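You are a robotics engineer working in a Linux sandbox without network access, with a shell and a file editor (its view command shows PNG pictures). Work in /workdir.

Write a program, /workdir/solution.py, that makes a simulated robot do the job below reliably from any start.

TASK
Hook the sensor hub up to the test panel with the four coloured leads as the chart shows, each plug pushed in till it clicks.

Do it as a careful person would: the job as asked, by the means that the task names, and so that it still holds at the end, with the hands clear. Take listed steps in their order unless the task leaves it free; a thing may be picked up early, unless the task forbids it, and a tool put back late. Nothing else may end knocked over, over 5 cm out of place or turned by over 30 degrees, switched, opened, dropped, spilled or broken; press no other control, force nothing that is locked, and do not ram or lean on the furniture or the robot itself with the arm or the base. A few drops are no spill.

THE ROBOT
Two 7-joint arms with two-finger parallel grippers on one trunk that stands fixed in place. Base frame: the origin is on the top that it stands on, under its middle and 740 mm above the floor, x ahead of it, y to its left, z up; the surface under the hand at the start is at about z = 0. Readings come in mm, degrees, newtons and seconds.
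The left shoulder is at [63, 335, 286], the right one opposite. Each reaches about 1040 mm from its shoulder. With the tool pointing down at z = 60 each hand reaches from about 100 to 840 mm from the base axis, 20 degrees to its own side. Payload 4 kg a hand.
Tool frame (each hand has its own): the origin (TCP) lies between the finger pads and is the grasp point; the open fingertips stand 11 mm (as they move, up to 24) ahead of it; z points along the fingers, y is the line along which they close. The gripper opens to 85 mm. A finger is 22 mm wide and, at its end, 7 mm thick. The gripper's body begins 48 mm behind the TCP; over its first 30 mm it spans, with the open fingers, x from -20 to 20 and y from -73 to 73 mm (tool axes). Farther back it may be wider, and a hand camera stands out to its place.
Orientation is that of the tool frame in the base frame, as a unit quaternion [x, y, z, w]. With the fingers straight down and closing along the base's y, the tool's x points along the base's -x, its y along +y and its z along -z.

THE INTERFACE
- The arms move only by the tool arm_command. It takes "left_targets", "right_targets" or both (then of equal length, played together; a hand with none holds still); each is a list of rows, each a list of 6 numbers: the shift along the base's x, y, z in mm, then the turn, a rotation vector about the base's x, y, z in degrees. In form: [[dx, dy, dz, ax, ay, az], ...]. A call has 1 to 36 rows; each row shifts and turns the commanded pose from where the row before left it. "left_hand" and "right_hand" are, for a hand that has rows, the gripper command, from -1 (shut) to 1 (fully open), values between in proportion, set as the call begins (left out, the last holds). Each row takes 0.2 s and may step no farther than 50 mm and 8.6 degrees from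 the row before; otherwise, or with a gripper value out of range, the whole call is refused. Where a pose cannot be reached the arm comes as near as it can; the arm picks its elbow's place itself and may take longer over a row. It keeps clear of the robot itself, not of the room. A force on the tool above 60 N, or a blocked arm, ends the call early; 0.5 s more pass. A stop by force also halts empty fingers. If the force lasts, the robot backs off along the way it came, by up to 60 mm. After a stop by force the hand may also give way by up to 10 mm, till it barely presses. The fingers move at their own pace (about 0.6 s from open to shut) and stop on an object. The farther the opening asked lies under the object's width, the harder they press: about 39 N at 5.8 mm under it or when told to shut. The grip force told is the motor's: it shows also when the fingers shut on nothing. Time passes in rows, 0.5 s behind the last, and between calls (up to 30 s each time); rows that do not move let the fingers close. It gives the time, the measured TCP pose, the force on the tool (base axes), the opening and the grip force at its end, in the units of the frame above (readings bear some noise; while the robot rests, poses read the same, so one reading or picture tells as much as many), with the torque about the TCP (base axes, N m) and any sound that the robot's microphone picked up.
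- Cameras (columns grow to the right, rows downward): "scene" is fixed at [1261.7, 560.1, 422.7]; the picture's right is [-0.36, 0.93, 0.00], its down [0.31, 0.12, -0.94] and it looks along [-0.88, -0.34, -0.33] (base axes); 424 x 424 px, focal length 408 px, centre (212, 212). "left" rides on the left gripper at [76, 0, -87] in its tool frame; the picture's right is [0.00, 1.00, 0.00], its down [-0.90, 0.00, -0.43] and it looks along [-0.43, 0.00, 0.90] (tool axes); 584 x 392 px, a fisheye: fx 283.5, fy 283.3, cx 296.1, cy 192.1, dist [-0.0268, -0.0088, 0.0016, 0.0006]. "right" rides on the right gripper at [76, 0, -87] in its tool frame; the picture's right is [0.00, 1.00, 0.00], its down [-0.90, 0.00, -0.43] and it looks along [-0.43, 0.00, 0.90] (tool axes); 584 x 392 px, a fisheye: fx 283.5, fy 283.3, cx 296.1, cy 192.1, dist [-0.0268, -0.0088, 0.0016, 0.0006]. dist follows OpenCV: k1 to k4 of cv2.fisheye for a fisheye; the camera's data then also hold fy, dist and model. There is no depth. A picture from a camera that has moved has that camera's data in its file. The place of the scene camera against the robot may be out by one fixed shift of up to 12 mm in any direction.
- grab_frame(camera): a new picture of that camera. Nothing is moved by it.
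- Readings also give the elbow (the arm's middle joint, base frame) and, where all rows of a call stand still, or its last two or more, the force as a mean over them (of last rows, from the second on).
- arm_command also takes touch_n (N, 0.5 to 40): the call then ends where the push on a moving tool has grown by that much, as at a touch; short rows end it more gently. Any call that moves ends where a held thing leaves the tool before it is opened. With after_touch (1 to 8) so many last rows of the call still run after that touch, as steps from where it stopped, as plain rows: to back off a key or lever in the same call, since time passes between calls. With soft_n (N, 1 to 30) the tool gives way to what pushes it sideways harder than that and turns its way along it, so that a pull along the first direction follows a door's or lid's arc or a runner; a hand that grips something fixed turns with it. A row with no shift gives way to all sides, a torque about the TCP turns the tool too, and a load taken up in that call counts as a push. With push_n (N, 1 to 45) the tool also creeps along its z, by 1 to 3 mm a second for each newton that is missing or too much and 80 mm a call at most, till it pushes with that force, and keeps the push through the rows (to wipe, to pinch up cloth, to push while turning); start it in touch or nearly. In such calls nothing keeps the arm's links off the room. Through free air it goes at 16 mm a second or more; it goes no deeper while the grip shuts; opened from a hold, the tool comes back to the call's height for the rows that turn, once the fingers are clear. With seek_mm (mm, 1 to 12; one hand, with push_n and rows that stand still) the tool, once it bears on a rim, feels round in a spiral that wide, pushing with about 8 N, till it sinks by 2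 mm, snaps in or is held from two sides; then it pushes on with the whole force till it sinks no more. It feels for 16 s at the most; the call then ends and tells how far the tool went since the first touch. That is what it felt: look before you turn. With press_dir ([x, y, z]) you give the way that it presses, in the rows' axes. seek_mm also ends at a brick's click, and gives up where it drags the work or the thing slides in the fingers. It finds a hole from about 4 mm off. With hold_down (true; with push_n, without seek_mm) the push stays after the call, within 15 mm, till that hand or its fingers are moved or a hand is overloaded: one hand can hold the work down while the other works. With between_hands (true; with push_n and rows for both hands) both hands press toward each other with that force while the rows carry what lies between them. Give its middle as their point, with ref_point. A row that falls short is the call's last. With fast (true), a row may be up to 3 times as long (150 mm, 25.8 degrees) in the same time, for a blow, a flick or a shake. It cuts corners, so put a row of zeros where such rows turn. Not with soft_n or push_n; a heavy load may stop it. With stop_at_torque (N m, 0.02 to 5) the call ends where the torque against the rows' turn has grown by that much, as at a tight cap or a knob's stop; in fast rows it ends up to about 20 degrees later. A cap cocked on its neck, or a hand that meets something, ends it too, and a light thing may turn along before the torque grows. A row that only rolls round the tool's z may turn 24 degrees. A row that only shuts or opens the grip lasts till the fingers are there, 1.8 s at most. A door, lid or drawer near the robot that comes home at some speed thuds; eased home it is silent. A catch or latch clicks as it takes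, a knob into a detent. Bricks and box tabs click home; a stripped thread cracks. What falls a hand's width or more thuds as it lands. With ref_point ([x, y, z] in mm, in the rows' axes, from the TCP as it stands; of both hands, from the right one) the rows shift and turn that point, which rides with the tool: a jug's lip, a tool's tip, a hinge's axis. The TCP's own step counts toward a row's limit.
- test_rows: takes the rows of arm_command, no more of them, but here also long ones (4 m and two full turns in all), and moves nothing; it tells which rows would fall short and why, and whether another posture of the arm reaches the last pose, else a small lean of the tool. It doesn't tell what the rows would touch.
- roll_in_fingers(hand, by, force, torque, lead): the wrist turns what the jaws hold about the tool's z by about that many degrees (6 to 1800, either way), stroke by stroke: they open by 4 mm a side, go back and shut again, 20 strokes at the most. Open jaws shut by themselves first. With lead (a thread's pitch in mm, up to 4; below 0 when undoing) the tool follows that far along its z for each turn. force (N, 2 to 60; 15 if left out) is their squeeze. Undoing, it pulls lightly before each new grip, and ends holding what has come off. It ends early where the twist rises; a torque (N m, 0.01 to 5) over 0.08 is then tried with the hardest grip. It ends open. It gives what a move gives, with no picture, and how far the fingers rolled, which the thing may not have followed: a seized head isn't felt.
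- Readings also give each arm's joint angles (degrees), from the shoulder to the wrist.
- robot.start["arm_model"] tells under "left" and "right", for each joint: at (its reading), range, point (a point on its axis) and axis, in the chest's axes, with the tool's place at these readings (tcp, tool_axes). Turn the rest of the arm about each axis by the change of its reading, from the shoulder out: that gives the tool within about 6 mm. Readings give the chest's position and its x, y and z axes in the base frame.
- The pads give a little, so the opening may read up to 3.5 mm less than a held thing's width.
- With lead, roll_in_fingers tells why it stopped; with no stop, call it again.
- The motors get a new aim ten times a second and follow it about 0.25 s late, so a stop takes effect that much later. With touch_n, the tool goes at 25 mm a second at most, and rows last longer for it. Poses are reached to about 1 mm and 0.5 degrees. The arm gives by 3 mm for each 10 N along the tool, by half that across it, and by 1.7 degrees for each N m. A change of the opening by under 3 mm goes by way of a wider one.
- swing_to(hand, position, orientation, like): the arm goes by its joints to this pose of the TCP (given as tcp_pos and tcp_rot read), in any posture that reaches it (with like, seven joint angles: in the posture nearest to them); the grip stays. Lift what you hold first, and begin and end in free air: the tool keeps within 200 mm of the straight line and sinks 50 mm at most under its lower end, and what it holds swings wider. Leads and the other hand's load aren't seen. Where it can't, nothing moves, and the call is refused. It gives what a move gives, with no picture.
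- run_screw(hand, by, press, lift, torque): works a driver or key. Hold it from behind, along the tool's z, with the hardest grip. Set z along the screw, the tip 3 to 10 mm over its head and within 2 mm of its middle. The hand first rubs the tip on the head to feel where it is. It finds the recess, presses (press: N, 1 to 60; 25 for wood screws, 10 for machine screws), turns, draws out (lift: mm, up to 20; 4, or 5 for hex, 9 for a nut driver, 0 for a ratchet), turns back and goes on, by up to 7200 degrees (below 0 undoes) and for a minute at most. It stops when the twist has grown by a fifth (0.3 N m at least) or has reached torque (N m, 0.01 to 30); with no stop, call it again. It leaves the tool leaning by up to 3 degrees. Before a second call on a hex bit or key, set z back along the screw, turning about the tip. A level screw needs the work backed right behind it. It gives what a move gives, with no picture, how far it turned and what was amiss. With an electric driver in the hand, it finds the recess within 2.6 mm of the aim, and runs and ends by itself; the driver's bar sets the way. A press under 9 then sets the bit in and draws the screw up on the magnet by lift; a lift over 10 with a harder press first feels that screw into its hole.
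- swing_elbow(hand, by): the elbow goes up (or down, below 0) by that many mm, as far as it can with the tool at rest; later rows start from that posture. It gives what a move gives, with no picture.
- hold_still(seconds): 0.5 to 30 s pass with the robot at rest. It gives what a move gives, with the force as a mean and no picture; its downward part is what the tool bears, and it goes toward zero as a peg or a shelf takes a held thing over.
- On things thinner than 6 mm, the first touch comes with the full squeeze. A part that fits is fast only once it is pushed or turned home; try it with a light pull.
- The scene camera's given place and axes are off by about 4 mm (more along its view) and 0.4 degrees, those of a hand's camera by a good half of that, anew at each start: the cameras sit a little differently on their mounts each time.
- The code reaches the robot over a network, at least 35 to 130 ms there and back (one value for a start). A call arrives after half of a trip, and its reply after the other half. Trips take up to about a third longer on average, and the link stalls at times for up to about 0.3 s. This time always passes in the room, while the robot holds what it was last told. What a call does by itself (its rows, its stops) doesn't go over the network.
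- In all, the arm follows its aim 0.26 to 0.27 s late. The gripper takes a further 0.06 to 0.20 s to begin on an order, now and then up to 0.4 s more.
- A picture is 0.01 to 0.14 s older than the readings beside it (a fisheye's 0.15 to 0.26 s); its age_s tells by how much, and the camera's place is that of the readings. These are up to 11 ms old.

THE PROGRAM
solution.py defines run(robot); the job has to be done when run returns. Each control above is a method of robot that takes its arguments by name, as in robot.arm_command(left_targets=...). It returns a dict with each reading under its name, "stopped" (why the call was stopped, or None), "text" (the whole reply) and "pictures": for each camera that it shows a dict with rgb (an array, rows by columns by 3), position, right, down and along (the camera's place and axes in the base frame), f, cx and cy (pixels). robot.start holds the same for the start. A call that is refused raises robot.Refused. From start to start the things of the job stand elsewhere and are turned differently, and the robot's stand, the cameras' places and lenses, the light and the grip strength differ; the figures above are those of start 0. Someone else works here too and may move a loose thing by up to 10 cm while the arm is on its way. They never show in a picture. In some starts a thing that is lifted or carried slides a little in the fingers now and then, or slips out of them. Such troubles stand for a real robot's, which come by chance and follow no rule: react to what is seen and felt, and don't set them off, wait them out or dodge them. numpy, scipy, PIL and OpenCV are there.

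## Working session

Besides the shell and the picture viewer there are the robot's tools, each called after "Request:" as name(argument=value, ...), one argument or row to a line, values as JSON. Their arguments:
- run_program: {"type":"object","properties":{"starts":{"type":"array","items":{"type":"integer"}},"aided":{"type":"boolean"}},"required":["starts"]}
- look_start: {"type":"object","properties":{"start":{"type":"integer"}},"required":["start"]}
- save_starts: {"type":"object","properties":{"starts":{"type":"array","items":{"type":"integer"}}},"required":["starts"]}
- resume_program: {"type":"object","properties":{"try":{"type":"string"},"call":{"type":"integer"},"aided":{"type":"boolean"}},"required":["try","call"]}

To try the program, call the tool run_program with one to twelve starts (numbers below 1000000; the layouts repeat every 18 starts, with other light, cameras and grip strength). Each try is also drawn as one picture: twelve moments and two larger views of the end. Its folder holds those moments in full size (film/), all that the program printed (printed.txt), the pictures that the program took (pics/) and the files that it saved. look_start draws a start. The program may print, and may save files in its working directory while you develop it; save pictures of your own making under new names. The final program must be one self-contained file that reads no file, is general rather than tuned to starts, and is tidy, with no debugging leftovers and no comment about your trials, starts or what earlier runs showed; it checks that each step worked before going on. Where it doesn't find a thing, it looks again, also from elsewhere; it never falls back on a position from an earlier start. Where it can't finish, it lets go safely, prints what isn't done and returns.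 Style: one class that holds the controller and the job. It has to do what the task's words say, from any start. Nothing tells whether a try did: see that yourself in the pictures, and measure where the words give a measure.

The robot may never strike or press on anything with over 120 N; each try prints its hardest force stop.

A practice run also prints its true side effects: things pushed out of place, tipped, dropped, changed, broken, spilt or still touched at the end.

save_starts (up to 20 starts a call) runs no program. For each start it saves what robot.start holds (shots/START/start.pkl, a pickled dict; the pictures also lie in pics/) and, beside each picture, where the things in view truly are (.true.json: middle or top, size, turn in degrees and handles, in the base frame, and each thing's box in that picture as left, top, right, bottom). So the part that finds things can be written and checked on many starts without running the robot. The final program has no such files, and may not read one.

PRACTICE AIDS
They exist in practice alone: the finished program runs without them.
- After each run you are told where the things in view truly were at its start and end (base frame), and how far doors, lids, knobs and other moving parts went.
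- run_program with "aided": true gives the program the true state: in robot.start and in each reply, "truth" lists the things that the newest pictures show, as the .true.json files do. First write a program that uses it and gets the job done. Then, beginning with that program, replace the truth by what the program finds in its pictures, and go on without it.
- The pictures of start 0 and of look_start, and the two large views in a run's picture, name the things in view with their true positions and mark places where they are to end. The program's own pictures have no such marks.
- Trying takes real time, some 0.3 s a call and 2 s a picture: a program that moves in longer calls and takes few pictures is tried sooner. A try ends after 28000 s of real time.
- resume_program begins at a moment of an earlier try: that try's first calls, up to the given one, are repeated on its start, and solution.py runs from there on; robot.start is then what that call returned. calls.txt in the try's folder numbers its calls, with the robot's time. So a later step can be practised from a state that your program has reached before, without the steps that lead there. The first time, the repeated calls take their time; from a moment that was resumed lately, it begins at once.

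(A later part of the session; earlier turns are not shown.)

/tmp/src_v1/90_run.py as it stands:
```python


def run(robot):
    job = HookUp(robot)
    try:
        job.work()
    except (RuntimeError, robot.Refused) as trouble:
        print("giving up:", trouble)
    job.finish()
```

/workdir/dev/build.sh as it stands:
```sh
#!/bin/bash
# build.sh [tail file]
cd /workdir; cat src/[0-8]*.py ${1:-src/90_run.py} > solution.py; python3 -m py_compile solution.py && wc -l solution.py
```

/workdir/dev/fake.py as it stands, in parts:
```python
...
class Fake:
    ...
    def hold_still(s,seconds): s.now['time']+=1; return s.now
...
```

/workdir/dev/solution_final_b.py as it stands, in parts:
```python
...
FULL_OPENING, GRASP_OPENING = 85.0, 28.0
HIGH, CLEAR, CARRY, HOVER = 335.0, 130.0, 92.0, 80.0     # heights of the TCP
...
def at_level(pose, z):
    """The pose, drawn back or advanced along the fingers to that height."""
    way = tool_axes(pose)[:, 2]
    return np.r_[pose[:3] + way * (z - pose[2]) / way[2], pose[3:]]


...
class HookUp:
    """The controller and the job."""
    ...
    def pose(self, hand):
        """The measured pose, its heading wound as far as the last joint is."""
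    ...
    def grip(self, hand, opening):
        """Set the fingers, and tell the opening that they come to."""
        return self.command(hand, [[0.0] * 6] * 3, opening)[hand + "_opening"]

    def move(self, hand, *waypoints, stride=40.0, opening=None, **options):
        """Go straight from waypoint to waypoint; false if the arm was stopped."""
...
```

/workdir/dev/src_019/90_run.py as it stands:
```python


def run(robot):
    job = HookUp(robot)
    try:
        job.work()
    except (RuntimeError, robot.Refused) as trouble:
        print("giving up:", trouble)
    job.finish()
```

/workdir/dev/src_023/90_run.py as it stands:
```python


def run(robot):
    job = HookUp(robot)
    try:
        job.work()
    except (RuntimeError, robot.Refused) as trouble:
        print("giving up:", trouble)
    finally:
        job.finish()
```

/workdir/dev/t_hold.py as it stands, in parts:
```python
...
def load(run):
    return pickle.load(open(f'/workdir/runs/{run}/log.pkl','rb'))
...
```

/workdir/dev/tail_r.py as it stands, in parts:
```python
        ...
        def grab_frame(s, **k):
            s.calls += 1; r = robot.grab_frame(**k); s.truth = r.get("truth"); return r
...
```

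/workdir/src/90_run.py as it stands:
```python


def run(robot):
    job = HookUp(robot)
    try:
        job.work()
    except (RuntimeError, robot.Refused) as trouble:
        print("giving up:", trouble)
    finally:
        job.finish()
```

Request:
run_program(
  starts=[180016,180015,180013,180004,180009,180003,180000,180005,180007,180012,180014,180017],
)

```text
start 180016: the program ran to its end; ended at 1065 s after 449 calls; force stops 0; side effects: none; picture: runs/028_start180016/film.png
truly, at the start (base frame, mm): green lead middle [287.0, -463.0, 3.0]; green plug middle [102.0, -261.0, 8.0], turned 46.0 degrees; green plug middle [470.0, -667.0, 8.0], turned 46.0 degrees; yellow lead middle [401.0, -362.0, 3.0]; yellow plug middle [181.0, -190.0, 8.0], turned 53.0 degrees; yellow plug middle [625.0, -530.0, 8.0], turned 52.0 degrees; purple lead middle [242.0, -274.0, 3.0]; purple plug middle [44.0, -85.0, 8.0], turned 98.0 degrees; purple plug middle [438.0, -466.0, 8.0], turned 63.0 degrees; orange lead middle [426.0, -357.0, 4.0]; orange plug middle [263.0, -132.0, 8.0], turned 36.0 degrees; orange plug middle [590.0, -578.0, 8.0], turned -127.0 degrees; hook-up chart middle [484.0, -27.0, 133.0], turned -41.0 degrees
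truly, at the end (base frame, mm): green lead middle [342.0, -360.0, 22.0]; green plug middle [319.0, -172.0, 52.0], turned 104.0 degrees; green plug middle [528.0, -382.0, 51.0], turned -130.0 degrees; yellow lead middle [313.0, -314.0, 21.0]; yellow plug middle [254.0, -108.0, 51.0], turned 1.0 degrees; yellow plug middle [496.0, -350.0, 51.0], turned -48.0 degrees; purple lead middle [285.0, -295.0, 27.0]; purple plug middle [351.0, -205.0, 51.0], turned -42.0 degrees; purple plug middle [463.0, -318.0, 51.0], turned -133.0 degrees; orange lead middle [293.0, -301.0, 24.0]; orange plug middle [287.0, -140.0, 52.0], turned -42.0 degrees; orange plug middle [431.0, -285.0, 52.0], turned -44.0 degrees
from the left, the hub takes yellow orange green purple and the panel orange purple yellow green
orange clicked into the hub
green clicked into the hub
purple clicked into the panel
yellow clicked into the hub
yellow clicked into the panel
green clicked into the panel
purple clicked into the hub
orange clicked into the panel
done: all four leads are plugged in at both ends

start 180015: the program ran to its end; ended at 813 s after 388 calls; force stops 0; side effects: none; picture: runs/028_start180015/film.png
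truly, at the start (base frame, mm): green lead middle [318.0, -465.0, 3.0]; green plug middle [116.0, -282.0, 8.0], turned 41.0 degrees; green plug middle [519.0, -651.0, 8.0], turned 33.0 degrees; yellow lead middle [217.0, -347.0, 4.0]; yellow plug middle [32.0, -139.0, 8.0], turned 35.0 degrees; yellow plug middle [391.0, -561.0, 8.0], turned -131.0 degrees; purple lead middle [322.0, -363.0, 3.0]; purple plug middle [134.0, -164.0, 8.0], turned 115.0 degrees; purple plug middle [510.0, -563.0, 8.0], turned 68.0 degrees; orange lead middle [454.0, -352.0, 3.0]; orange plug middle [241.0, -170.0, 8.0], turned 54.0 degrees; orange plug middle [668.0, -532.0, 8.0], turned 60.0 degrees; hook-up chart middle [600.0, -96.0, 133.0], turned -51.0 degrees
truly, at the end (base frame, mm): green lead middle [335.0, -368.0, 24.0]; green plug middle [319.0, -173.0, 51.0], turned 132.0 degrees; green plug middle [529.0, -382.0, 51.0], turned 139.0 degrees; yellow lead middle [284.0, -306.0, 21.0]; yellow plug middle [254.0, -108.0, 51.0], turned -41.0 degrees; yellow plug middle [496.0, -349.0, 52.0], turned -149.0 degrees; purple lead middle [337.0, -346.0, 27.0]; purple plug middle [352.0, -205.0, 52.0], turned 27.0 degrees; purple plug middle [464.0, -317.0, 51.0], turned -82.0 degrees; orange lead middle [329.0, -312.0, 23.0]; orange plug middle [287.0, -140.0, 52.0], turned 53.0 degrees; orange plug middle [431.0, -286.0, 52.0], turned -58.0 degrees
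from the left, the hub takes yellow orange green purple and the panel orange purple yellow green
orange clicked into the hub
purple clicked into the hub
green clicked into the hub
yellow clicked into the panel
orange clicked into the panel
purple clicked into the panel
yellow clicked into the hub
green clicked into the panel
done: all four leads are plugged in at both ends

start 180013: the program ran to its end; ended at 682 s after 333 calls; force stops 0; side effects: none; picture: runs/028_start180013/film.png
truly, at the start (base frame, mm): green lead middle [337.0, 410.0, 3.0]; green plug middle [497.0, 632.0, 8.0], turned -22.0 degrees; green plug middle [172.0, 191.0, 8.0], turned 3.0 degrees; yellow lead middle [157.0, 324.0, 3.0]; yellow plug middle [316.0, 555.0, 8.0], turned -30.0 degrees; yellow plug middle [0.0, 92.0, 8.0], turned -24.0 degrees; purple lead middle [263.0, 267.0, 3.0]; purple plug middle [441.0, 475.0, 8.0], turned 34.0 degrees; purple plug middle [84.0, 60.0, 8.0], turned -15.0 degrees; orange lead middle [391.0, 301.0, 3.0]; orange plug middle [577.0, 510.0, 8.0], turned -37.0 degrees; orange plug middle [205.0, 92.0, 8.0], turned -31.0 degrees; hook-up chart middle [604.0, 94.0, 133.0], turned -141.0 degrees
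truly, at the end (base frame, mm): green lead middle [312.0, 310.0, 22.0]; green plug middle [464.0, 317.0, 51.0], turned -132.0 degrees; green plug middle [254.0, 109.0, 52.0], turned -155.0 degrees; yellow lead middle [314.0, 339.0, 26.0]; yellow plug middle [528.0, 382.0, 52.0], turned -121.0 degrees; yellow plug middle [287.0, 140.0, 52.0], turned -135.0 degrees; purple lead middle [263.0, 293.0, 26.0]; purple plug middle [431.0, 285.0, 52.0], turned -101.0 degrees; purple plug middle [319.0, 173.0, 53.0], turned -73.0 degrees; orange lead middle [367.0, 297.0, 18.0]; orange plug middle [496.0, 350.0, 52.0], turned -136.0 degrees; orange plug middle [351.0, 206.0, 53.0], turned -36.0 degrees
from the left, the hub takes yellow orange green purple and the panel orange purple yellow green
purple clicked into the hub
green clicked into the panel
yellow clicked into the hub
orange clicked into the panel
orange clicked into the hub
green clicked into the hub
yellow clicked into the panel
purple clicked into the panel
done: all four leads are plugged in at both ends

start 180004: the program ran to its end; ended at 2215 s after 1086 calls; force stops 0; side effects: none; picture: runs/028_start180004/film.png
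truly, at the start (base frame, mm): green lead middle [344.0, -482.0, 3.0]; green plug middle [138.0, -301.0, 8.0], turned 52.0 degrees; green plug middle [548.0, -665.0, 8.0], turned 53.0 degrees; yellow lead middle [224.0, -297.0, 3.0]; yellow plug middle [4.0, -123.0, 8.0], turned 56.0 degrees; yellow plug middle [444.0, -471.0, 8.0], turned 62.0 degrees; purple lead middle [282.0, -221.0, 4.0]; purple plug middle [77.0, -39.0, 8.0], turned -148.0 degrees; purple plug middle [494.0, -392.0, 8.0], turned -34.0 degrees; orange lead middle [387.0, -300.0, 3.0]; orange plug middle [216.0, -79.0, 8.0], turned 56.0 degrees; orange plug middle [559.0, -521.0, 8.0], turned 158.0 degrees; hook-up chart middle [596.0, -111.0, 133.0], turned -37.0 degrees
truly, at the end (base frame, mm): green lead middle [379.0, -352.0, 21.0]; green plug middle [320.0, -173.0, 51.0], turned -41.0 degrees; green plug middle [529.0, -381.0, 52.0], turned -46.0 degrees; yellow lead middle [476.0, 47.0, 176.0]; yellow plug middle [479.0, 85.0, 24.0], turned 149.0 degrees; yellow plug middle [395.0, -61.0, 50.0], turned -34.0 degrees; purple lead middle [305.0, -359.0, 22.0]; purple plug middle [352.0, -205.0, 52.0], turned -31.0 degrees; purple plug middle [464.0, -317.0, 51.0], turned -67.0 degrees; orange lead middle [339.0, -298.0, 25.0]; orange plug middle [287.0, -141.0, 52.0], turned 137.0 degrees; orange plug middle [431.0, -284.0, 51.0], turned 134.0 degrees
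from the left, the hub takes yellow orange green purple and the panel orange purple yellow green
green clicked into the hub
purple clicked into the hub
orange clicked into the hub
green clicked into the panel
orange clicked into the panel
purple clicked into the panel
not done: yellow into the hub, yellow into the panel

start 180009: the program ran to its end; ended at 828 s after 381 calls; force stops 0; side effects: none; picture: runs/028_start180009/film.png
truly, at the start (base frame, mm): green lead middle [198.0, -302.0, 4.0]; green plug middle [-20.0, -136.0, 8.0], turned -115.0 degrees; green plug middle [399.0, -485.0, 8.0], turned 36.0 degrees; yellow lead middle [310.0, -433.0, 3.0]; yellow plug middle [127.0, -227.0, 8.0], turned -104.0 degrees; yellow plug middle [494.0, -643.0, 8.0], turned 28.0 degrees; purple lead middle [427.0, -324.0, 4.0]; purple plug middle [239.0, -127.0, 8.0], turned 41.0 degrees; purple plug middle [600.0, -536.0, 8.0], turned -138.0 degrees; orange lead middle [342.0, -194.0, 3.0]; orange plug middle [177.0, 27.0, 8.0], turned 27.0 degrees; orange plug middle [487.0, -424.0, 8.0], turned -135.0 degrees; hook-up chart middle [611.0, -157.0, 133.0], turned -52.0 degrees
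truly, at the end (base frame, mm): green lead middle [339.0, -368.0, 23.0]; green plug middle [320.0, -172.0, 52.0], turned -43.0 degrees; green plug middle [528.0, -382.0, 51.0], turned 159.0 degrees; yellow lead middle [292.0, -317.0, 26.0]; yellow plug middle [255.0, -108.0, 51.0], turned -45.0 degrees; yellow plug middle [496.0, -350.0, 51.0], turned -42.0 degrees; purple lead middle [365.0, -381.0, 29.0]; purple plug middle [352.0, -206.0, 51.0], turned -45.0 degrees; purple plug middle [464.0, -317.0, 51.0], turned -42.0 degrees; orange lead middle [298.0, -214.0, 24.0]; orange plug middle [287.0, -141.0, 51.0], turned -42.0 degrees; orange plug middle [431.0, -285.0, 51.0], turned -114.0 degrees
from the left, the hub takes yellow orange green purple and the panel orange purple yellow green
purple clicked into the hub
orange clicked into the panel
yellow clicked into the hub
green clicked into the panel
green clicked into the hub
orange clicked into the hub
yellow clicked into the panel
purple clicked into the panel
done: all four leads are plugged in at both ends

start 180003: the program ran to its end; ended at 874 s after 405 calls; force stops 0; side effects: none; picture: runs/028_start180003/film.png
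truly, at the start (base frame, mm): green lead middle [379.0, -421.0, 3.0]; green plug middle [199.0, -214.0, 8.0], turned 44.0 degrees; green plug middle [556.0, -630.0, 8.0], turned 45.0 degrees; yellow lead middle [285.0, -391.0, 3.0]; yellow plug middle [92.0, -188.0, 8.0], turned 48.0 degrees; yellow plug middle [480.0, -592.0, 8.0], turned 54.0 degrees; purple lead middle [449.0, -321.0, 3.0]; purple plug middle [264.0, -119.0, 8.0], turned 114.0 degrees; purple plug middle [632.0, -525.0, 8.0], turned 67.0 degrees; orange lead middle [375.0, -288.0, 3.0]; orange plug middle [189.0, -80.0, 8.0], turned 46.0 degrees; orange plug middle [563.0, -496.0, 8.0], turned 52.0 degrees; hook-up chart middle [540.0, -81.0, 133.0], turned -45.0 degrees
truly, at the end (base frame, mm): green lead middle [351.0, -375.0, 21.0]; green plug middle [320.0, -173.0, 51.0], turned 46.0 degrees; green plug middle [529.0, -382.0, 51.0], turned -126.0 degrees; yellow lead middle [293.0, -317.0, 22.0]; yellow plug middle [254.0, -108.0, 51.0], turned -38.0 degrees; yellow plug middle [496.0, -350.0, 51.0], turned -50.0 degrees; purple lead middle [316.0, -371.0, 24.0]; purple plug middle [351.0, -206.0, 51.0], turned 95.0 degrees; purple plug middle [464.0, -317.0, 51.0], turned -162.0 degrees; orange lead middle [335.0, -272.0, 25.0]; orange plug middle [287.0, -140.0, 51.0], turned 39.0 degrees; orange plug middle [431.0, -285.0, 51.0], turned -48.0 degrees
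from the left, the hub takes yellow orange green purple and the panel orange purple yellow green
green clicked into the hub
orange clicked into the hub
purple clicked into the hub
orange clicked into the panel
yellow clicked into the hub
yellow clicked into the panel
green clicked into the panel
purple clicked into the panel
done: all four leads are plugged in at both ends

start 180000: the program ran to its end; ended at 661 s after 312 calls; force stops 0; side effects: none; picture: runs/028_start180000/film.png
truly, at the start (base frame, mm): green lead middle [512.0, 121.0, 3.0]; green plug middle [316.0, -70.0, 8.0], turned 138.0 degrees; green plug middle [710.0, 311.0, 8.0], turned 138.0 degrees; yellow lead middle [358.0, 133.0, 3.0]; yellow plug middle [140.0, -43.0, 8.0], turned 133.0 degrees; yellow plug middle [575.0, 310.0, 8.0], turned 139.0 degrees; purple lead middle [444.0, 382.0, 3.0]; purple plug middle [233.0, 207.0, 8.0], turned -159.0 degrees; purple plug middle [656.0, 555.0, 8.0], turned 155.0 degrees; orange lead middle [283.0, 299.0, 3.0]; orange plug middle [59.0, 131.0, 8.0], turned 131.0 degrees; orange plug middle [506.0, 468.0, 8.0], turned 137.0 degrees; hook-up chart middle [241.0, 554.0, 133.0], turned 47.0 degrees
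truly, at the end (base frame, mm): green lead middle [441.0, 267.0, 23.0]; green plug middle [243.0, 248.0, 51.0], turned 66.0 degrees; green plug middle [453.0, 457.0, 51.0], turned -47.0 degrees; yellow lead middle [367.0, 214.0, 18.0]; yellow plug middle [179.0, 183.0, 51.0], turned 52.0 degrees; yellow plug middle [420.0, 425.0, 51.0], turned -80.0 degrees; purple lead middle [407.0, 270.0, 26.0]; purple plug middle [276.0, 281.0, 51.0], turned 45.0 degrees; purple plug middle [388.0, 393.0, 53.0], turned 44.0 degrees; orange lead middle [314.0, 243.0, 20.0]; orange plug middle [211.0, 216.0, 52.0], turned 44.0 degrees; orange plug middle [356.0, 360.0, 51.0], turned -126.0 degrees; hook-up chart middle [241.0, 554.0, 133.0], turned 47.0 degrees
from the left, the hub takes yellow orange green purple and the panel orange purple yellow green
orange clicked into the panel
yellow clicked into the panel
purple clicked into the hub
orange clicked into the hub
purple clicked into the panel
green clicked into the panel
green clicked into the hub
yellow clicked into the hub
done: all four leads are plugged in at both ends

start 180005: the program ran to its end; ended at 766 s after 352 calls; force stops 0; side effects: none; picture: runs/028_start180005/film.png
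truly, at the start (base frame, mm): green lead middle [221.0, 323.0, 4.0]; green plug middle [447.0, 475.0, 8.0], turned -55.0 degrees; green plug middle [-15.0, 184.0, 8.0], turned 123.0 degrees; yellow lead middle [354.0, 430.0, 5.0]; yellow plug middle [566.0, 612.0, 8.0], turned 105.0 degrees; yellow plug middle [141.0, 247.0, 8.0], turned -135.0 degrees; purple lead middle [307.0, 368.0, 4.0]; purple plug middle [492.0, 569.0, 8.0], turned -128.0 degrees; purple plug middle [124.0, 164.0, 8.0], turned -39.0 degrees; orange lead middle [355.0, 290.0, 3.0]; orange plug middle [570.0, 469.0, 8.0], turned -46.0 degrees; orange plug middle [140.0, 110.0, 8.0], turned -40.0 degrees; hook-up chart middle [586.0, 66.0, 133.0], turned -137.0 degrees
truly, at the end (base frame, mm): green lead middle [263.0, 293.0, 21.0]; green plug middle [464.0, 317.0, 52.0], turned -133.0 degrees; green plug middle [254.0, 108.0, 51.0], turned -138.0 degrees; yellow lead middle [335.0, 335.0, 22.0]; yellow plug middle [529.0, 382.0, 53.0], turned 85.0 degrees; yellow plug middle [287.0, 140.0, 52.0], turned 103.0 degrees; purple lead middle [289.0, 287.0, 24.0]; purple plug middle [431.0, 285.0, 51.0], turned -131.0 degrees; purple plug middle [319.0, 173.0, 52.0], turned -134.0 degrees; orange lead middle [345.0, 319.0, 27.0]; orange plug middle [496.0, 350.0, 53.0], turned -134.0 degrees; orange plug middle [352.0, 205.0, 53.0], turned -83.0 degrees
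from the left, the hub takes yellow orange green purple and the panel orange purple yellow green
yellow clicked into the panel
purple clicked into the panel
green clicked into the hub
orange clicked into the panel
orange clicked into the hub
purple clicked into the hub
yellow clicked into the hub
green clicked into the panel
done: all four leads are plugged in at both ends

start 180007: the program ran to its end; ended at 682 s after 323 calls; force stops 0; side effects: none; picture: runs/028_start180007/film.png
truly, at the start (base frame, mm): green lead middle [245.0, -284.0, 3.0]; green plug middle [74.0, -70.0, 8.0], turned 42.0 degrees; green plug middle [413.0, -500.0, 8.0], turned 43.0 degrees; yellow lead middle [207.0, -385.0, 3.0]; yellow plug middle [37.0, -163.0, 8.0], turned 42.0 degrees; yellow plug middle [378.0, -607.0, 8.0], turned 48.0 degrees; purple lead middle [461.0, -346.0, 3.0]; purple plug middle [259.0, -160.0, 8.0], turned 119.0 degrees; purple plug middle [661.0, -533.0, 8.0], turned 72.0 degrees; orange lead middle [345.0, -329.0, 3.0]; orange plug middle [178.0, -104.0, 8.0], turned 41.0 degrees; orange plug middle [513.0, -553.0, 8.0], turned 47.0 degrees; hook-up chart middle [612.0, -127.0, 133.0], turned -55.0 degrees
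truly, at the end (base frame, mm): green lead middle [324.0, -347.0, 21.0]; green plug middle [319.0, -172.0, 52.0], turned -45.0 degrees; green plug middle [528.0, -381.0, 52.0], turned 151.0 degrees; yellow lead middle [290.0, -316.0, 23.0]; yellow plug middle [254.0, -108.0, 51.0], turned -33.0 degrees; yellow plug middle [496.0, -349.0, 51.0], turned -169.0 degrees; purple lead middle [362.0, -355.0, 27.0]; purple plug middle [352.0, -205.0, 52.0], turned 135.0 degrees; purple plug middle [464.0, -317.0, 51.0], turned -49.0 degrees; orange lead middle [305.0, -324.0, 23.0]; orange plug middle [287.0, -140.0, 52.0], turned 130.0 degrees; orange plug middle [430.0, -285.0, 51.0], turned -168.0 degrees
from the left, the hub takes yellow orange green purple and the panel orange purple yellow green
purple clicked into the hub
green clicked into the panel
orange clicked into the hub
green clicked into the hub
orange clicked into the panel
yellow clicked into the panel
yellow clicked into the hub
purple clicked into the panel
done: all four leads are plugged in at both ends

start 180012: the program ran to its end; ended at 779 s after 352 calls; force stops 0; side effects: none; picture: runs/028_start180012/film.png
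truly, at the start (base frame, mm): green lead middle [176.0, -320.0, 3.0]; green plug middle [-40.0, -153.0, 8.0], turned 55.0 degrees; green plug middle [391.0, -490.0, 8.0], turned 56.0 degrees; yellow lead middle [263.0, -247.0, 4.0]; yellow plug middle [39.0, -79.0, 8.0], turned 79.0 degrees; yellow plug middle [488.0, -413.0, 9.0], turned -33.0 degrees; purple lead middle [420.0, -385.0, 3.0]; purple plug middle [269.0, -156.0, 8.0], turned 62.0 degrees; purple plug middle [569.0, -615.0, 8.0], turned 149.0 degrees; orange lead middle [373.0, -427.0, 3.0]; orange plug middle [214.0, -197.0, 8.0], turned -64.0 degrees; orange plug middle [534.0, -657.0, 8.0], turned 44.0 degrees; hook-up chart middle [531.0, -31.0, 133.0], turned -50.0 degrees
truly, at the end (base frame, mm): green lead middle [332.0, -361.0, 22.0]; green plug middle [319.0, -172.0, 52.0], turned -43.0 degrees; green plug middle [529.0, -382.0, 51.0], turned 152.0 degrees; yellow lead middle [287.0, -308.0, 20.0]; yellow plug middle [254.0, -107.0, 52.0], turned -25.0 degrees; yellow plug middle [496.0, -350.0, 51.0], turned 140.0 degrees; purple lead middle [366.0, -367.0, 27.0]; purple plug middle [352.0, -205.0, 51.0], turned 124.0 degrees; purple plug middle [464.0, -317.0, 52.0], turned 154.0 degrees; orange lead middle [283.0, -324.0, 22.0]; orange plug middle [287.0, -140.0, 51.0], turned -32.0 degrees; orange plug middle [431.0, -284.0, 51.0], turned -49.0 degrees
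from the left, the hub takes yellow orange green purple and the panel orange purple yellow green
purple clicked into the hub
yellow clicked into the panel
orange clicked into the hub
green clicked into the panel
green clicked into the hub
yellow clicked into the hub
orange clicked into the panel
purple clicked into the panel
done: all four leads are plugged in at both ends

start 180014: the program ran to its end; ended at 629 s after 312 calls; force stops 0; side effects: none; picture: runs/028_start180014/film.png
truly, at the start (base frame, mm): green lead middle [201.0, -329.0, 5.0]; green plug middle [53.0, -100.0, 8.0], turned 33.0 degrees; green plug middle [347.0, -558.0, 8.0], turned -144.0 degrees; yellow lead middle [205.0, -297.0, 6.0]; yellow plug middle [0.0, -125.0, 8.0], turned -152.0 degrees; yellow plug middle [438.0, -445.0, 8.0], turned 45.0 degrees; purple lead middle [378.0, -287.0, 3.0]; purple plug middle [174.0, -104.0, 8.0], turned 101.0 degrees; purple plug middle [581.0, -471.0, 8.0], turned 66.0 degrees; orange lead middle [416.0, -378.0, 3.0]; orange plug middle [216.0, -181.0, 8.0], turned 49.0 degrees; orange plug middle [616.0, -574.0, 8.0], turned 55.0 degrees; hook-up chart middle [624.0, -160.0, 133.0], turned -53.0 degrees
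truly, at the end (base frame, mm): green lead middle [321.0, -336.0, 22.0]; green plug middle [319.0, -173.0, 51.0], turned -40.0 degrees; green plug middle [528.0, -382.0, 52.0], turned -141.0 degrees; yellow lead middle [284.0, -303.0, 22.0]; yellow plug middle [254.0, -107.0, 52.0], turned -47.0 degrees; yellow plug middle [496.0, -350.0, 51.0], turned -97.0 degrees; purple lead middle [370.0, -302.0, 21.0]; purple plug middle [352.0, -205.0, 53.0], turned -158.0 degrees; purple plug middle [464.0, -317.0, 52.0], turned -44.0 degrees; orange lead middle [356.0, -317.0, 26.0]; orange plug middle [287.0, -140.0, 51.0], turned 22.0 degrees; orange plug middle [431.0, -285.0, 51.0], turned -54.0 degrees
from the left, the hub takes yellow orange green purple and the panel orange purple yellow green
orange clicked into the hub
yellow clicked into the panel
purple clicked into the hub
green clicked into the panel
purple clicked into the panel
green clicked into the hub
orange clicked into the panel
yellow clicked into the hub
done: all four leads are plugged in at both ends

start 180017: the program ran to its end; ended at 664 s after 332 calls; force stops 0; side effects: none; picture: runs/028_start180017/film.png
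truly, at the start (base frame, mm): green lead middle [595.0, 68.0, 3.0]; green plug middle [406.0, -130.0, 8.0], turned 140.0 degrees; green plug middle [786.0, 264.0, 8.0], turned 141.0 degrees; yellow lead middle [605.0, 165.0, 3.0]; yellow plug middle [377.0, 3.0, 8.0], turned 130.0 degrees; yellow plug middle [833.0, 328.0, 8.0], turned 136.0 degrees; purple lead middle [495.0, 142.0, 3.0]; purple plug middle [293.0, -44.0, 8.0], turned -156.0 degrees; purple plug middle [698.0, 326.0, 8.0], turned 158.0 degrees; orange lead middle [515.0, 304.0, 3.0]; orange plug middle [297.0, 127.0, 8.0], turned 134.0 degrees; orange plug middle [731.0, 482.0, 8.0], turned 139.0 degrees; hook-up chart middle [314.0, 493.0, 133.0], turned 37.0 degrees
truly, at the end (base frame, mm): green lead middle [505.0, 189.0, 28.0]; green plug middle [314.0, 178.0, 51.0], turned -132.0 degrees; green plug middle [524.0, 387.0, 51.0], turned -149.0 degrees; yellow lead middle [454.0, 146.0, 24.0]; yellow plug middle [249.0, 113.0, 52.0], turned 71.0 degrees; yellow plug middle [491.0, 354.0, 51.0], turned 14.0 degrees; purple lead middle [488.0, 168.0, 22.0]; purple plug middle [347.0, 210.0, 51.0], turned 179.0 degrees; purple plug middle [458.0, 322.0, 51.0], turned 3.0 degrees; orange lead middle [468.0, 183.0, 25.0]; orange plug middle [282.0, 145.0, 51.0], turned 66.0 degrees; orange plug middle [426.0, 290.0, 51.0], turned 42.0 degrees; hook-up chart middle [314.0, 493.0, 133.0], turned 37.0 degrees
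from the left, the hub takes yellow orange green purple and the panel orange purple yellow green
orange clicked into the hub
yellow clicked into the hub
purple clicked into the hub
purple clicked into the panel
yellow clicked into the panel
orange clicked into the panel
green clicked into the panel
green clicked into the hub
done: all four leads are plugged in at both ends
```

View /workdir/runs/028_start180004/film.png

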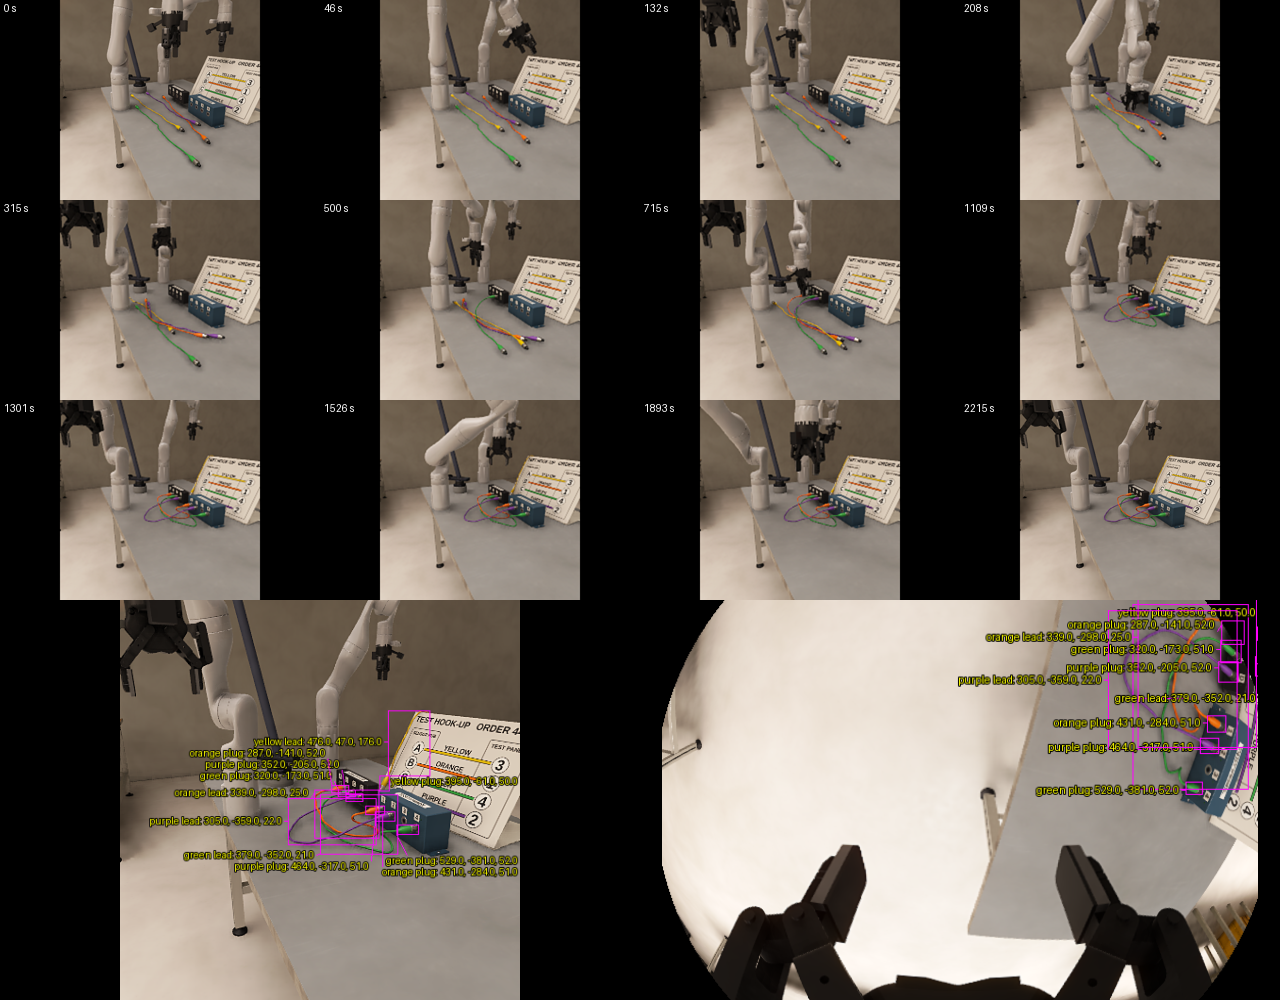

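```bash
cd /workdir; ls runs/028_start180004/pics | wc -l; ls runs/028_start180004/pics | head -8; ls runs/028_start180004/film; python3 - <<'E'
import json,glob,numpy as np
fs=sorted(glob.glob('/workdir/runs/028_start180004/pics/*.json'))
print(json.load(open(fs[5])))
E
```

```text
374
000_left.json
000_left.png
000_right.json
000_right.png
000_scene.json
000_scene.png
007_right.json
007_right.png
00_0s.png
01_46s.png
02_132s.png
03_208s.png
04_315s.png
05_500s.png
06_715s.png
07_1109s.png
08_1301s.png
09_1526s.png
10_1893s.png
11_2215s.png
{'position': [416.0, -432.1, 150.4], 'right': [-0.7058, 0.7084, -0.0021], 'down': [0.3468, 0.3482, 0.8709], 'along': [0.6177, 0.6139, -0.4914], 'f': 283.5, 'cx': 296.1, 'cy': 192.1, 'fy': 283.3, 'dist': [-0.0268, -0.0088, 0.0016, 0.0006], 'model': 'fisheye', 'age_s': 0.216}
```

```bash
cd /workdir; python3 - <<'E'
import json,glob,numpy as np,cv2,re
T={int(l.split()[0]):float(l.split()[1]) for l in open('runs/028_start180004/calls.txt') if l[0].isdigit()}
ims=[]
for f in sorted(glob.glob('runs/028_start180004/pics/*.png'),key=lambda f:int(f.split('/')[-1].split('_')[0])):
    n=int(f.split('/')[-1].split('_')[0]); t=T.get(n,0)
    if 640<t<1080:
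        im=cv2.resize(cv2.imread(f),None,fx=0.52,fy=0.52,interpolation=cv2.INTER_AREA); cv2.putText(im,f"{n} {f.split('_')[-1][0]} {t:.0f}s",(3,16),0,0.55,(0,0,255),2); ims.append(im)
print(len(ims)); c=5
while len(ims)%c: ims.append(ims[0]*0)
cv2.imwrite('v/z.png',np.vstack([np.hstack(ims[i:i+c]) for i in range(0,len(ims),c)]))
E
```

```text
20
```

View /workdir/v/z.png

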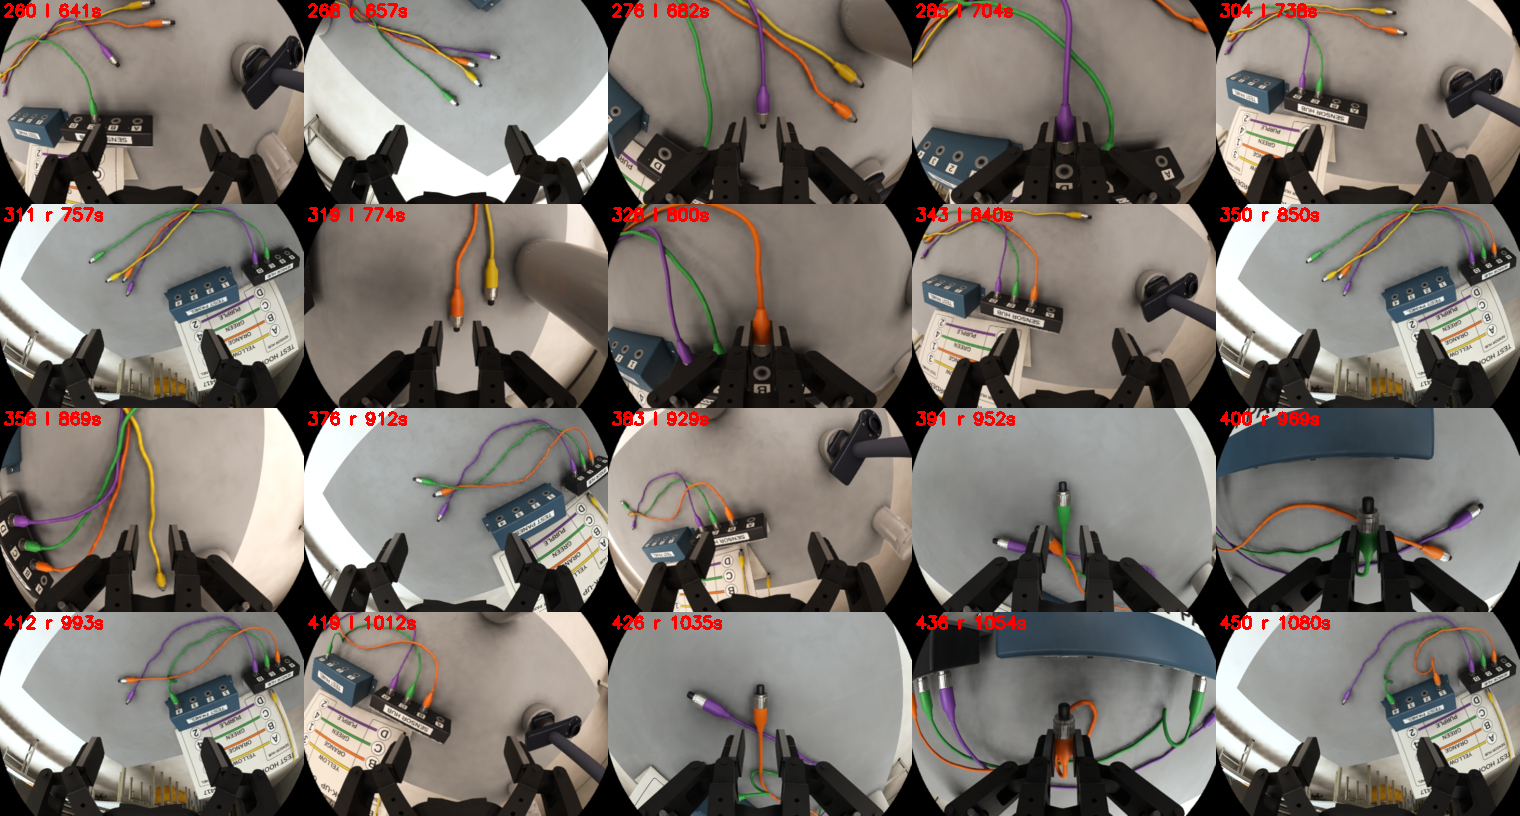

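```bash
cd /workdir; sed -n 355,377p runs/028_start180004/calls.txt | tr '\n' ';'; python3 -c "
import json;j=json.load(open('/workdir/runs/028_start180004/pics/358_left.json'));print(j['position'],j['along'],j['right'])"; cat > dev/tail_p.py <<'E'


def run(robot):
    job = HookUp(robot); hand = "left"
    print(job.pose(hand).round(1), job.now[hand + "_opening"], job.now[hand + "_contact_force"])
    for cam in ("left", "scene"):
        r = robot.grab_frame(camera=cam)
    t = r["truth"]; t = t["things"] if isinstance(t, dict) else t
    print([(x["name"], x["centre"], x.get("top_z")) for x in t if "yellow" in x["name"]])
E
dev/build.sh dev/tail_p.py
```

```text
355 867.4 s arm_command;356 868.5 s hold_still;357 868.6 s grab_frame;358 869.2 s test_rows;359 870.2 s arm_command;360 872.1 s arm_command;361 883.4 s arm_command;362 885.6 s arm_command;363 887.0 s arm_command;364 888.4 s arm_command;365 888.7 s test_rows;366 896.5 s arm_command;367 897.6 s hold_still;368 897.7 s grab_frame;369 898.0 s test_rows;370 900.8 s arm_command;371 901.0 s test_rows;372 908.8 s arm_command;373 910.0 s arm_command;374 911.1 s hold_still;375 911.1 s grab_frame;376 912.2 s test_rows;377 920.0 s arm_command;[264.6, -399.6, 168.4] [-0.3035, 0.2977, -0.9051] [-0.6971, -0.717, -0.002]
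1360 solution.py
```

Request:
resume_program(
  try="028_start180004",
  call=364,
  aided=true,
)

```text
start 180004: the program ran to its end; ended at 889 s after 2 calls; force stops 0; side effects: none; picture: runs/029_start180004/film.png
truly, at the start (base frame, mm): green lead middle [344.0, -482.0, 3.0]; green plug middle [138.0, -301.0, 8.0], turned 52.0 degrees; green plug middle [548.0, -665.0, 8.0], turned 53.0 degrees; yellow lead middle [224.0, -297.0, 3.0]; yellow plug middle [4.0, -123.0, 8.0], turned 56.0 degrees; yellow plug middle [444.0, -471.0, 8.0], turned 62.0 degrees; purple lead middle [282.0, -221.0, 4.0]; purple plug middle [77.0, -39.0, 8.0], turned -148.0 degrees; purple plug middle [494.0, -392.0, 8.0], turned -34.0 degrees; orange lead middle [387.0, -300.0, 3.0]; orange plug middle [216.0, -79.0, 8.0], turned 56.0 degrees; orange plug middle [559.0, -521.0, 8.0], turned 158.0 degrees; hook-up chart middle [596.0, -111.0, 133.0], turned -37.0 degrees
truly, at the end (base frame, mm): green lead middle [379.0, -351.0, 20.0]; green plug middle [320.0, -173.0, 51.0], turned -41.0 degrees; green plug middle [529.0, -382.0, 52.0], turned -46.0 degrees; yellow plug middle [479.0, 85.0, 24.0], turned 149.0 degrees; yellow plug middle [395.0, -61.0, 50.0], turned -34.0 degrees; purple lead middle [368.0, -395.0, 12.0]; purple plug middle [352.0, -205.0, 52.0], turned -32.0 degrees; purple plug middle [589.0, -508.0, 8.0], turned -102.0 degrees; orange lead middle [367.0, -325.0, 21.0]; orange plug middle [287.0, -141.0, 52.0], turned 137.0 degrees; orange plug middle [523.0, -526.0, 9.0], turned 19.0 degrees; hook-up chart middle [596.0, -111.0, 133.0], turned -37.0 degrees
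[ 1.969e+02  7.048e+02  3.607e+02  1.768e+02 -4.000e-01  4.000e-01] 85.0 [-0.3, -0.2, 0.4]
[('yellow lead', [476.0, 47.0, 176.0], 268.0), ('yellow plug', [479.0, 85.0, 24.0], None), ('yellow plug', [395.0, -61.0, 50.0], None)]
```

```bash
cd /workdir; ls runs/028_start180004/pics | grep png | grep -E "^3[4-9]" | tr '\n' ' '; ls runs/029_start180004/pics; cat runs/028_start180004/printed.txt | head -3; head -3 runs/028_start180004/calls.txt
```

```text
343_left.png 350_right.png 358_left.png 376_right.png 383_left.png 391_right.png 410_left.json
410_left.png
411_scene.json
411_scene.png
from the left, the hub takes yellow orange green purple and the panel orange purple yellow green
green clicked into the hub
purple clicked into the hub
1 1.2 s test_rows
2 6.5 s arm_command
3 6.6 s test_rows
```

```bash
cd /workdir; python3 - <<'E'
import glob
G=[l.split() for l in open('runs/028_start180004/calls.txt') if 'grab_frame' in l]
P=sorted((int(f.split('/')[-1].split('_')[0]),f.split('_')[-1][:-4]) for f in glob.glob('runs/028_start180004/pics/*.png'))[3:]
print(len(G),len(P))
for g,p in zip(G,P):
    if 335<p[0]<395: print(p,g[:2])
E
sed -n 316,340p runs/028_start180004/calls.txt | tr '\n' ';'
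```

```text
184 184
(343, 'left') ['303', '738.0']
(350, 'right') ['310', '752.3']
(358, 'left') ['317', '772.9']
(376, 'right') ['334', '815.2']
(383, 'left') ['341', '829.8']
(391, 'right') ['348', '847.4']
316 772.8 s hold_still;317 772.9 s grab_frame;318 773.5 s test_rows;319 774.3 s arm_command;320 779.2 s arm_command;321 780.0 s arm_command;322 781.6 s arm_command;323 781.7 s test_rows;324 791.0 s arm_command;325 795.8 s arm_command;326 797.2 s arm_command;327 798.8 s arm_command;328 799.7 s test_rows;329 808.3 s arm_command;330 810.1 s arm_command;331 810.2 s test_rows;332 814.0 s arm_command;333 815.1 s hold_still;334 815.2 s grab_frame;335 815.5 s test_rows;336 819.1 s arm_command;337 819.4 s test_rows;338 827.2 s arm_command;339 828.6 s arm_command;340 829.7 s hold_still;
```

```bash
cd /workdir; cat > dev/tail_p.py <<'E'


def run(robot):
    np.set_printoptions(suppress=True)
    job = HookUp(robot); hand = "left"
    def show(tag):
        job.now = robot.hold_still(seconds=0.5)
        for cam in ("scene", "left"):
            r = robot.grab_frame(camera=cam)
        t = r["truth"]; t = t["things"] if isinstance(t, dict) else t
        print(tag, job.pose(hand).round(0), job.now[hand + "_opening"], job.now[hand + "_contact_force"], [(x["centre"], x.get("top_z")) for x in t if "yellow" in x["name"]])
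    show("down")
    job.grip(hand, GRASP_OPENING); show("open")
    job.move(hand, at_level(job.pose(hand), CLEAR)); show("up")
E
dev/build.sh dev/tail_p.py
```

```text
1365 solution.py
```

Request:
resume_program(
  try="028_start180004",
  call=325,
  aided=true,
)

```text
start 180004: the program ran to its end; ended at 803 s after 11 calls; force stops 0; side effects: hookup yellow lead is still touched; picture: runs/030_start180004/film.png
truly, at the start (base frame, mm): green lead middle [344.0, -482.0, 3.0]; green plug middle [138.0, -301.0, 8.0], turned 52.0 degrees; green plug middle [548.0, -665.0, 8.0], turned 53.0 degrees; yellow lead middle [224.0, -297.0, 3.0]; yellow plug middle [4.0, -123.0, 8.0], turned 56.0 degrees; yellow plug middle [444.0, -471.0, 8.0], turned 62.0 degrees; purple lead middle [282.0, -221.0, 4.0]; purple plug middle [77.0, -39.0, 8.0], turned -148.0 degrees; purple plug middle [494.0, -392.0, 8.0], turned -34.0 degrees; orange lead middle [387.0, -300.0, 3.0]; orange plug middle [216.0, -79.0, 8.0], turned 56.0 degrees; orange plug middle [559.0, -521.0, 8.0], turned 158.0 degrees; hook-up chart middle [596.0, -111.0, 133.0], turned -37.0 degrees
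truly, at the end (base frame, mm): green lead middle [371.0, -390.0, 18.0]; green plug middle [320.0, -173.0, 51.0], turned -40.0 degrees; green plug middle [502.0, -619.0, 9.0], turned -163.0 degrees; yellow lead middle [390.0, -387.0, 74.0]; yellow plug middle [237.0, -266.0, 24.0], turned -127.0 degrees; yellow plug middle [560.0, -565.0, 8.0], turned 60.0 degrees; purple lead middle [368.0, -396.0, 12.0]; purple plug middle [352.0, -205.0, 52.0], turned -31.0 degrees; purple plug middle [589.0, -507.0, 8.0], turned -98.0 degrees; orange lead middle [323.0, -371.0, 22.0]; orange plug middle [287.0, -141.0, 51.0], turned 139.0 degrees; orange plug middle [529.0, -524.0, 8.0], turned 75.0 degrees; hook-up chart middle [596.0, -111.0, 133.0], turned -37.0 degrees
down [ 352. -290.   29.  138.   -0.    0.] 4.2 [0.2, -0.2, 0.3] [([381.0, -394.0, 12.0], 30.0), ([213.0, -250.0, 13.0], None), ([564.0, -558.0, 8.0], None)]
open [ 352. -290.   29.  138.   -0.    0.] 28.0 [0.5, -0.6, -0.2] [([374.0, -392.0, 24.0], 50.0), ([201.0, -248.0, 14.0], None), ([564.0, -558.0, 8.0], None)]
up [ 352. -289.  129.  138.   -0.    0.] 28.0 [-0.7, 0.0, -0.4] [([390.0, -387.0, 74.0], 145.0), ([237.0, -266.0, 24.0], None), ([560.0, -565.0, 8.0], None)]
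```

```bash
cd /workdir; cp dev/solution_final_b.py solution.py; python3 - <<'E'
import glob,cv2,numpy as np
fs=sorted(glob.glob('runs/030_start180004/pics/*_left.png')); print(fs)
cv2.imwrite('v/z.png',np.hstack([cv2.imread(f)[:,72:512] for f in fs[-3:]]))
E
```

```text
['runs/030_start180004/pics/371_left.png', 'runs/030_start180004/pics/375_left.png', 'runs/030_start180004/pics/379_left.png']
```

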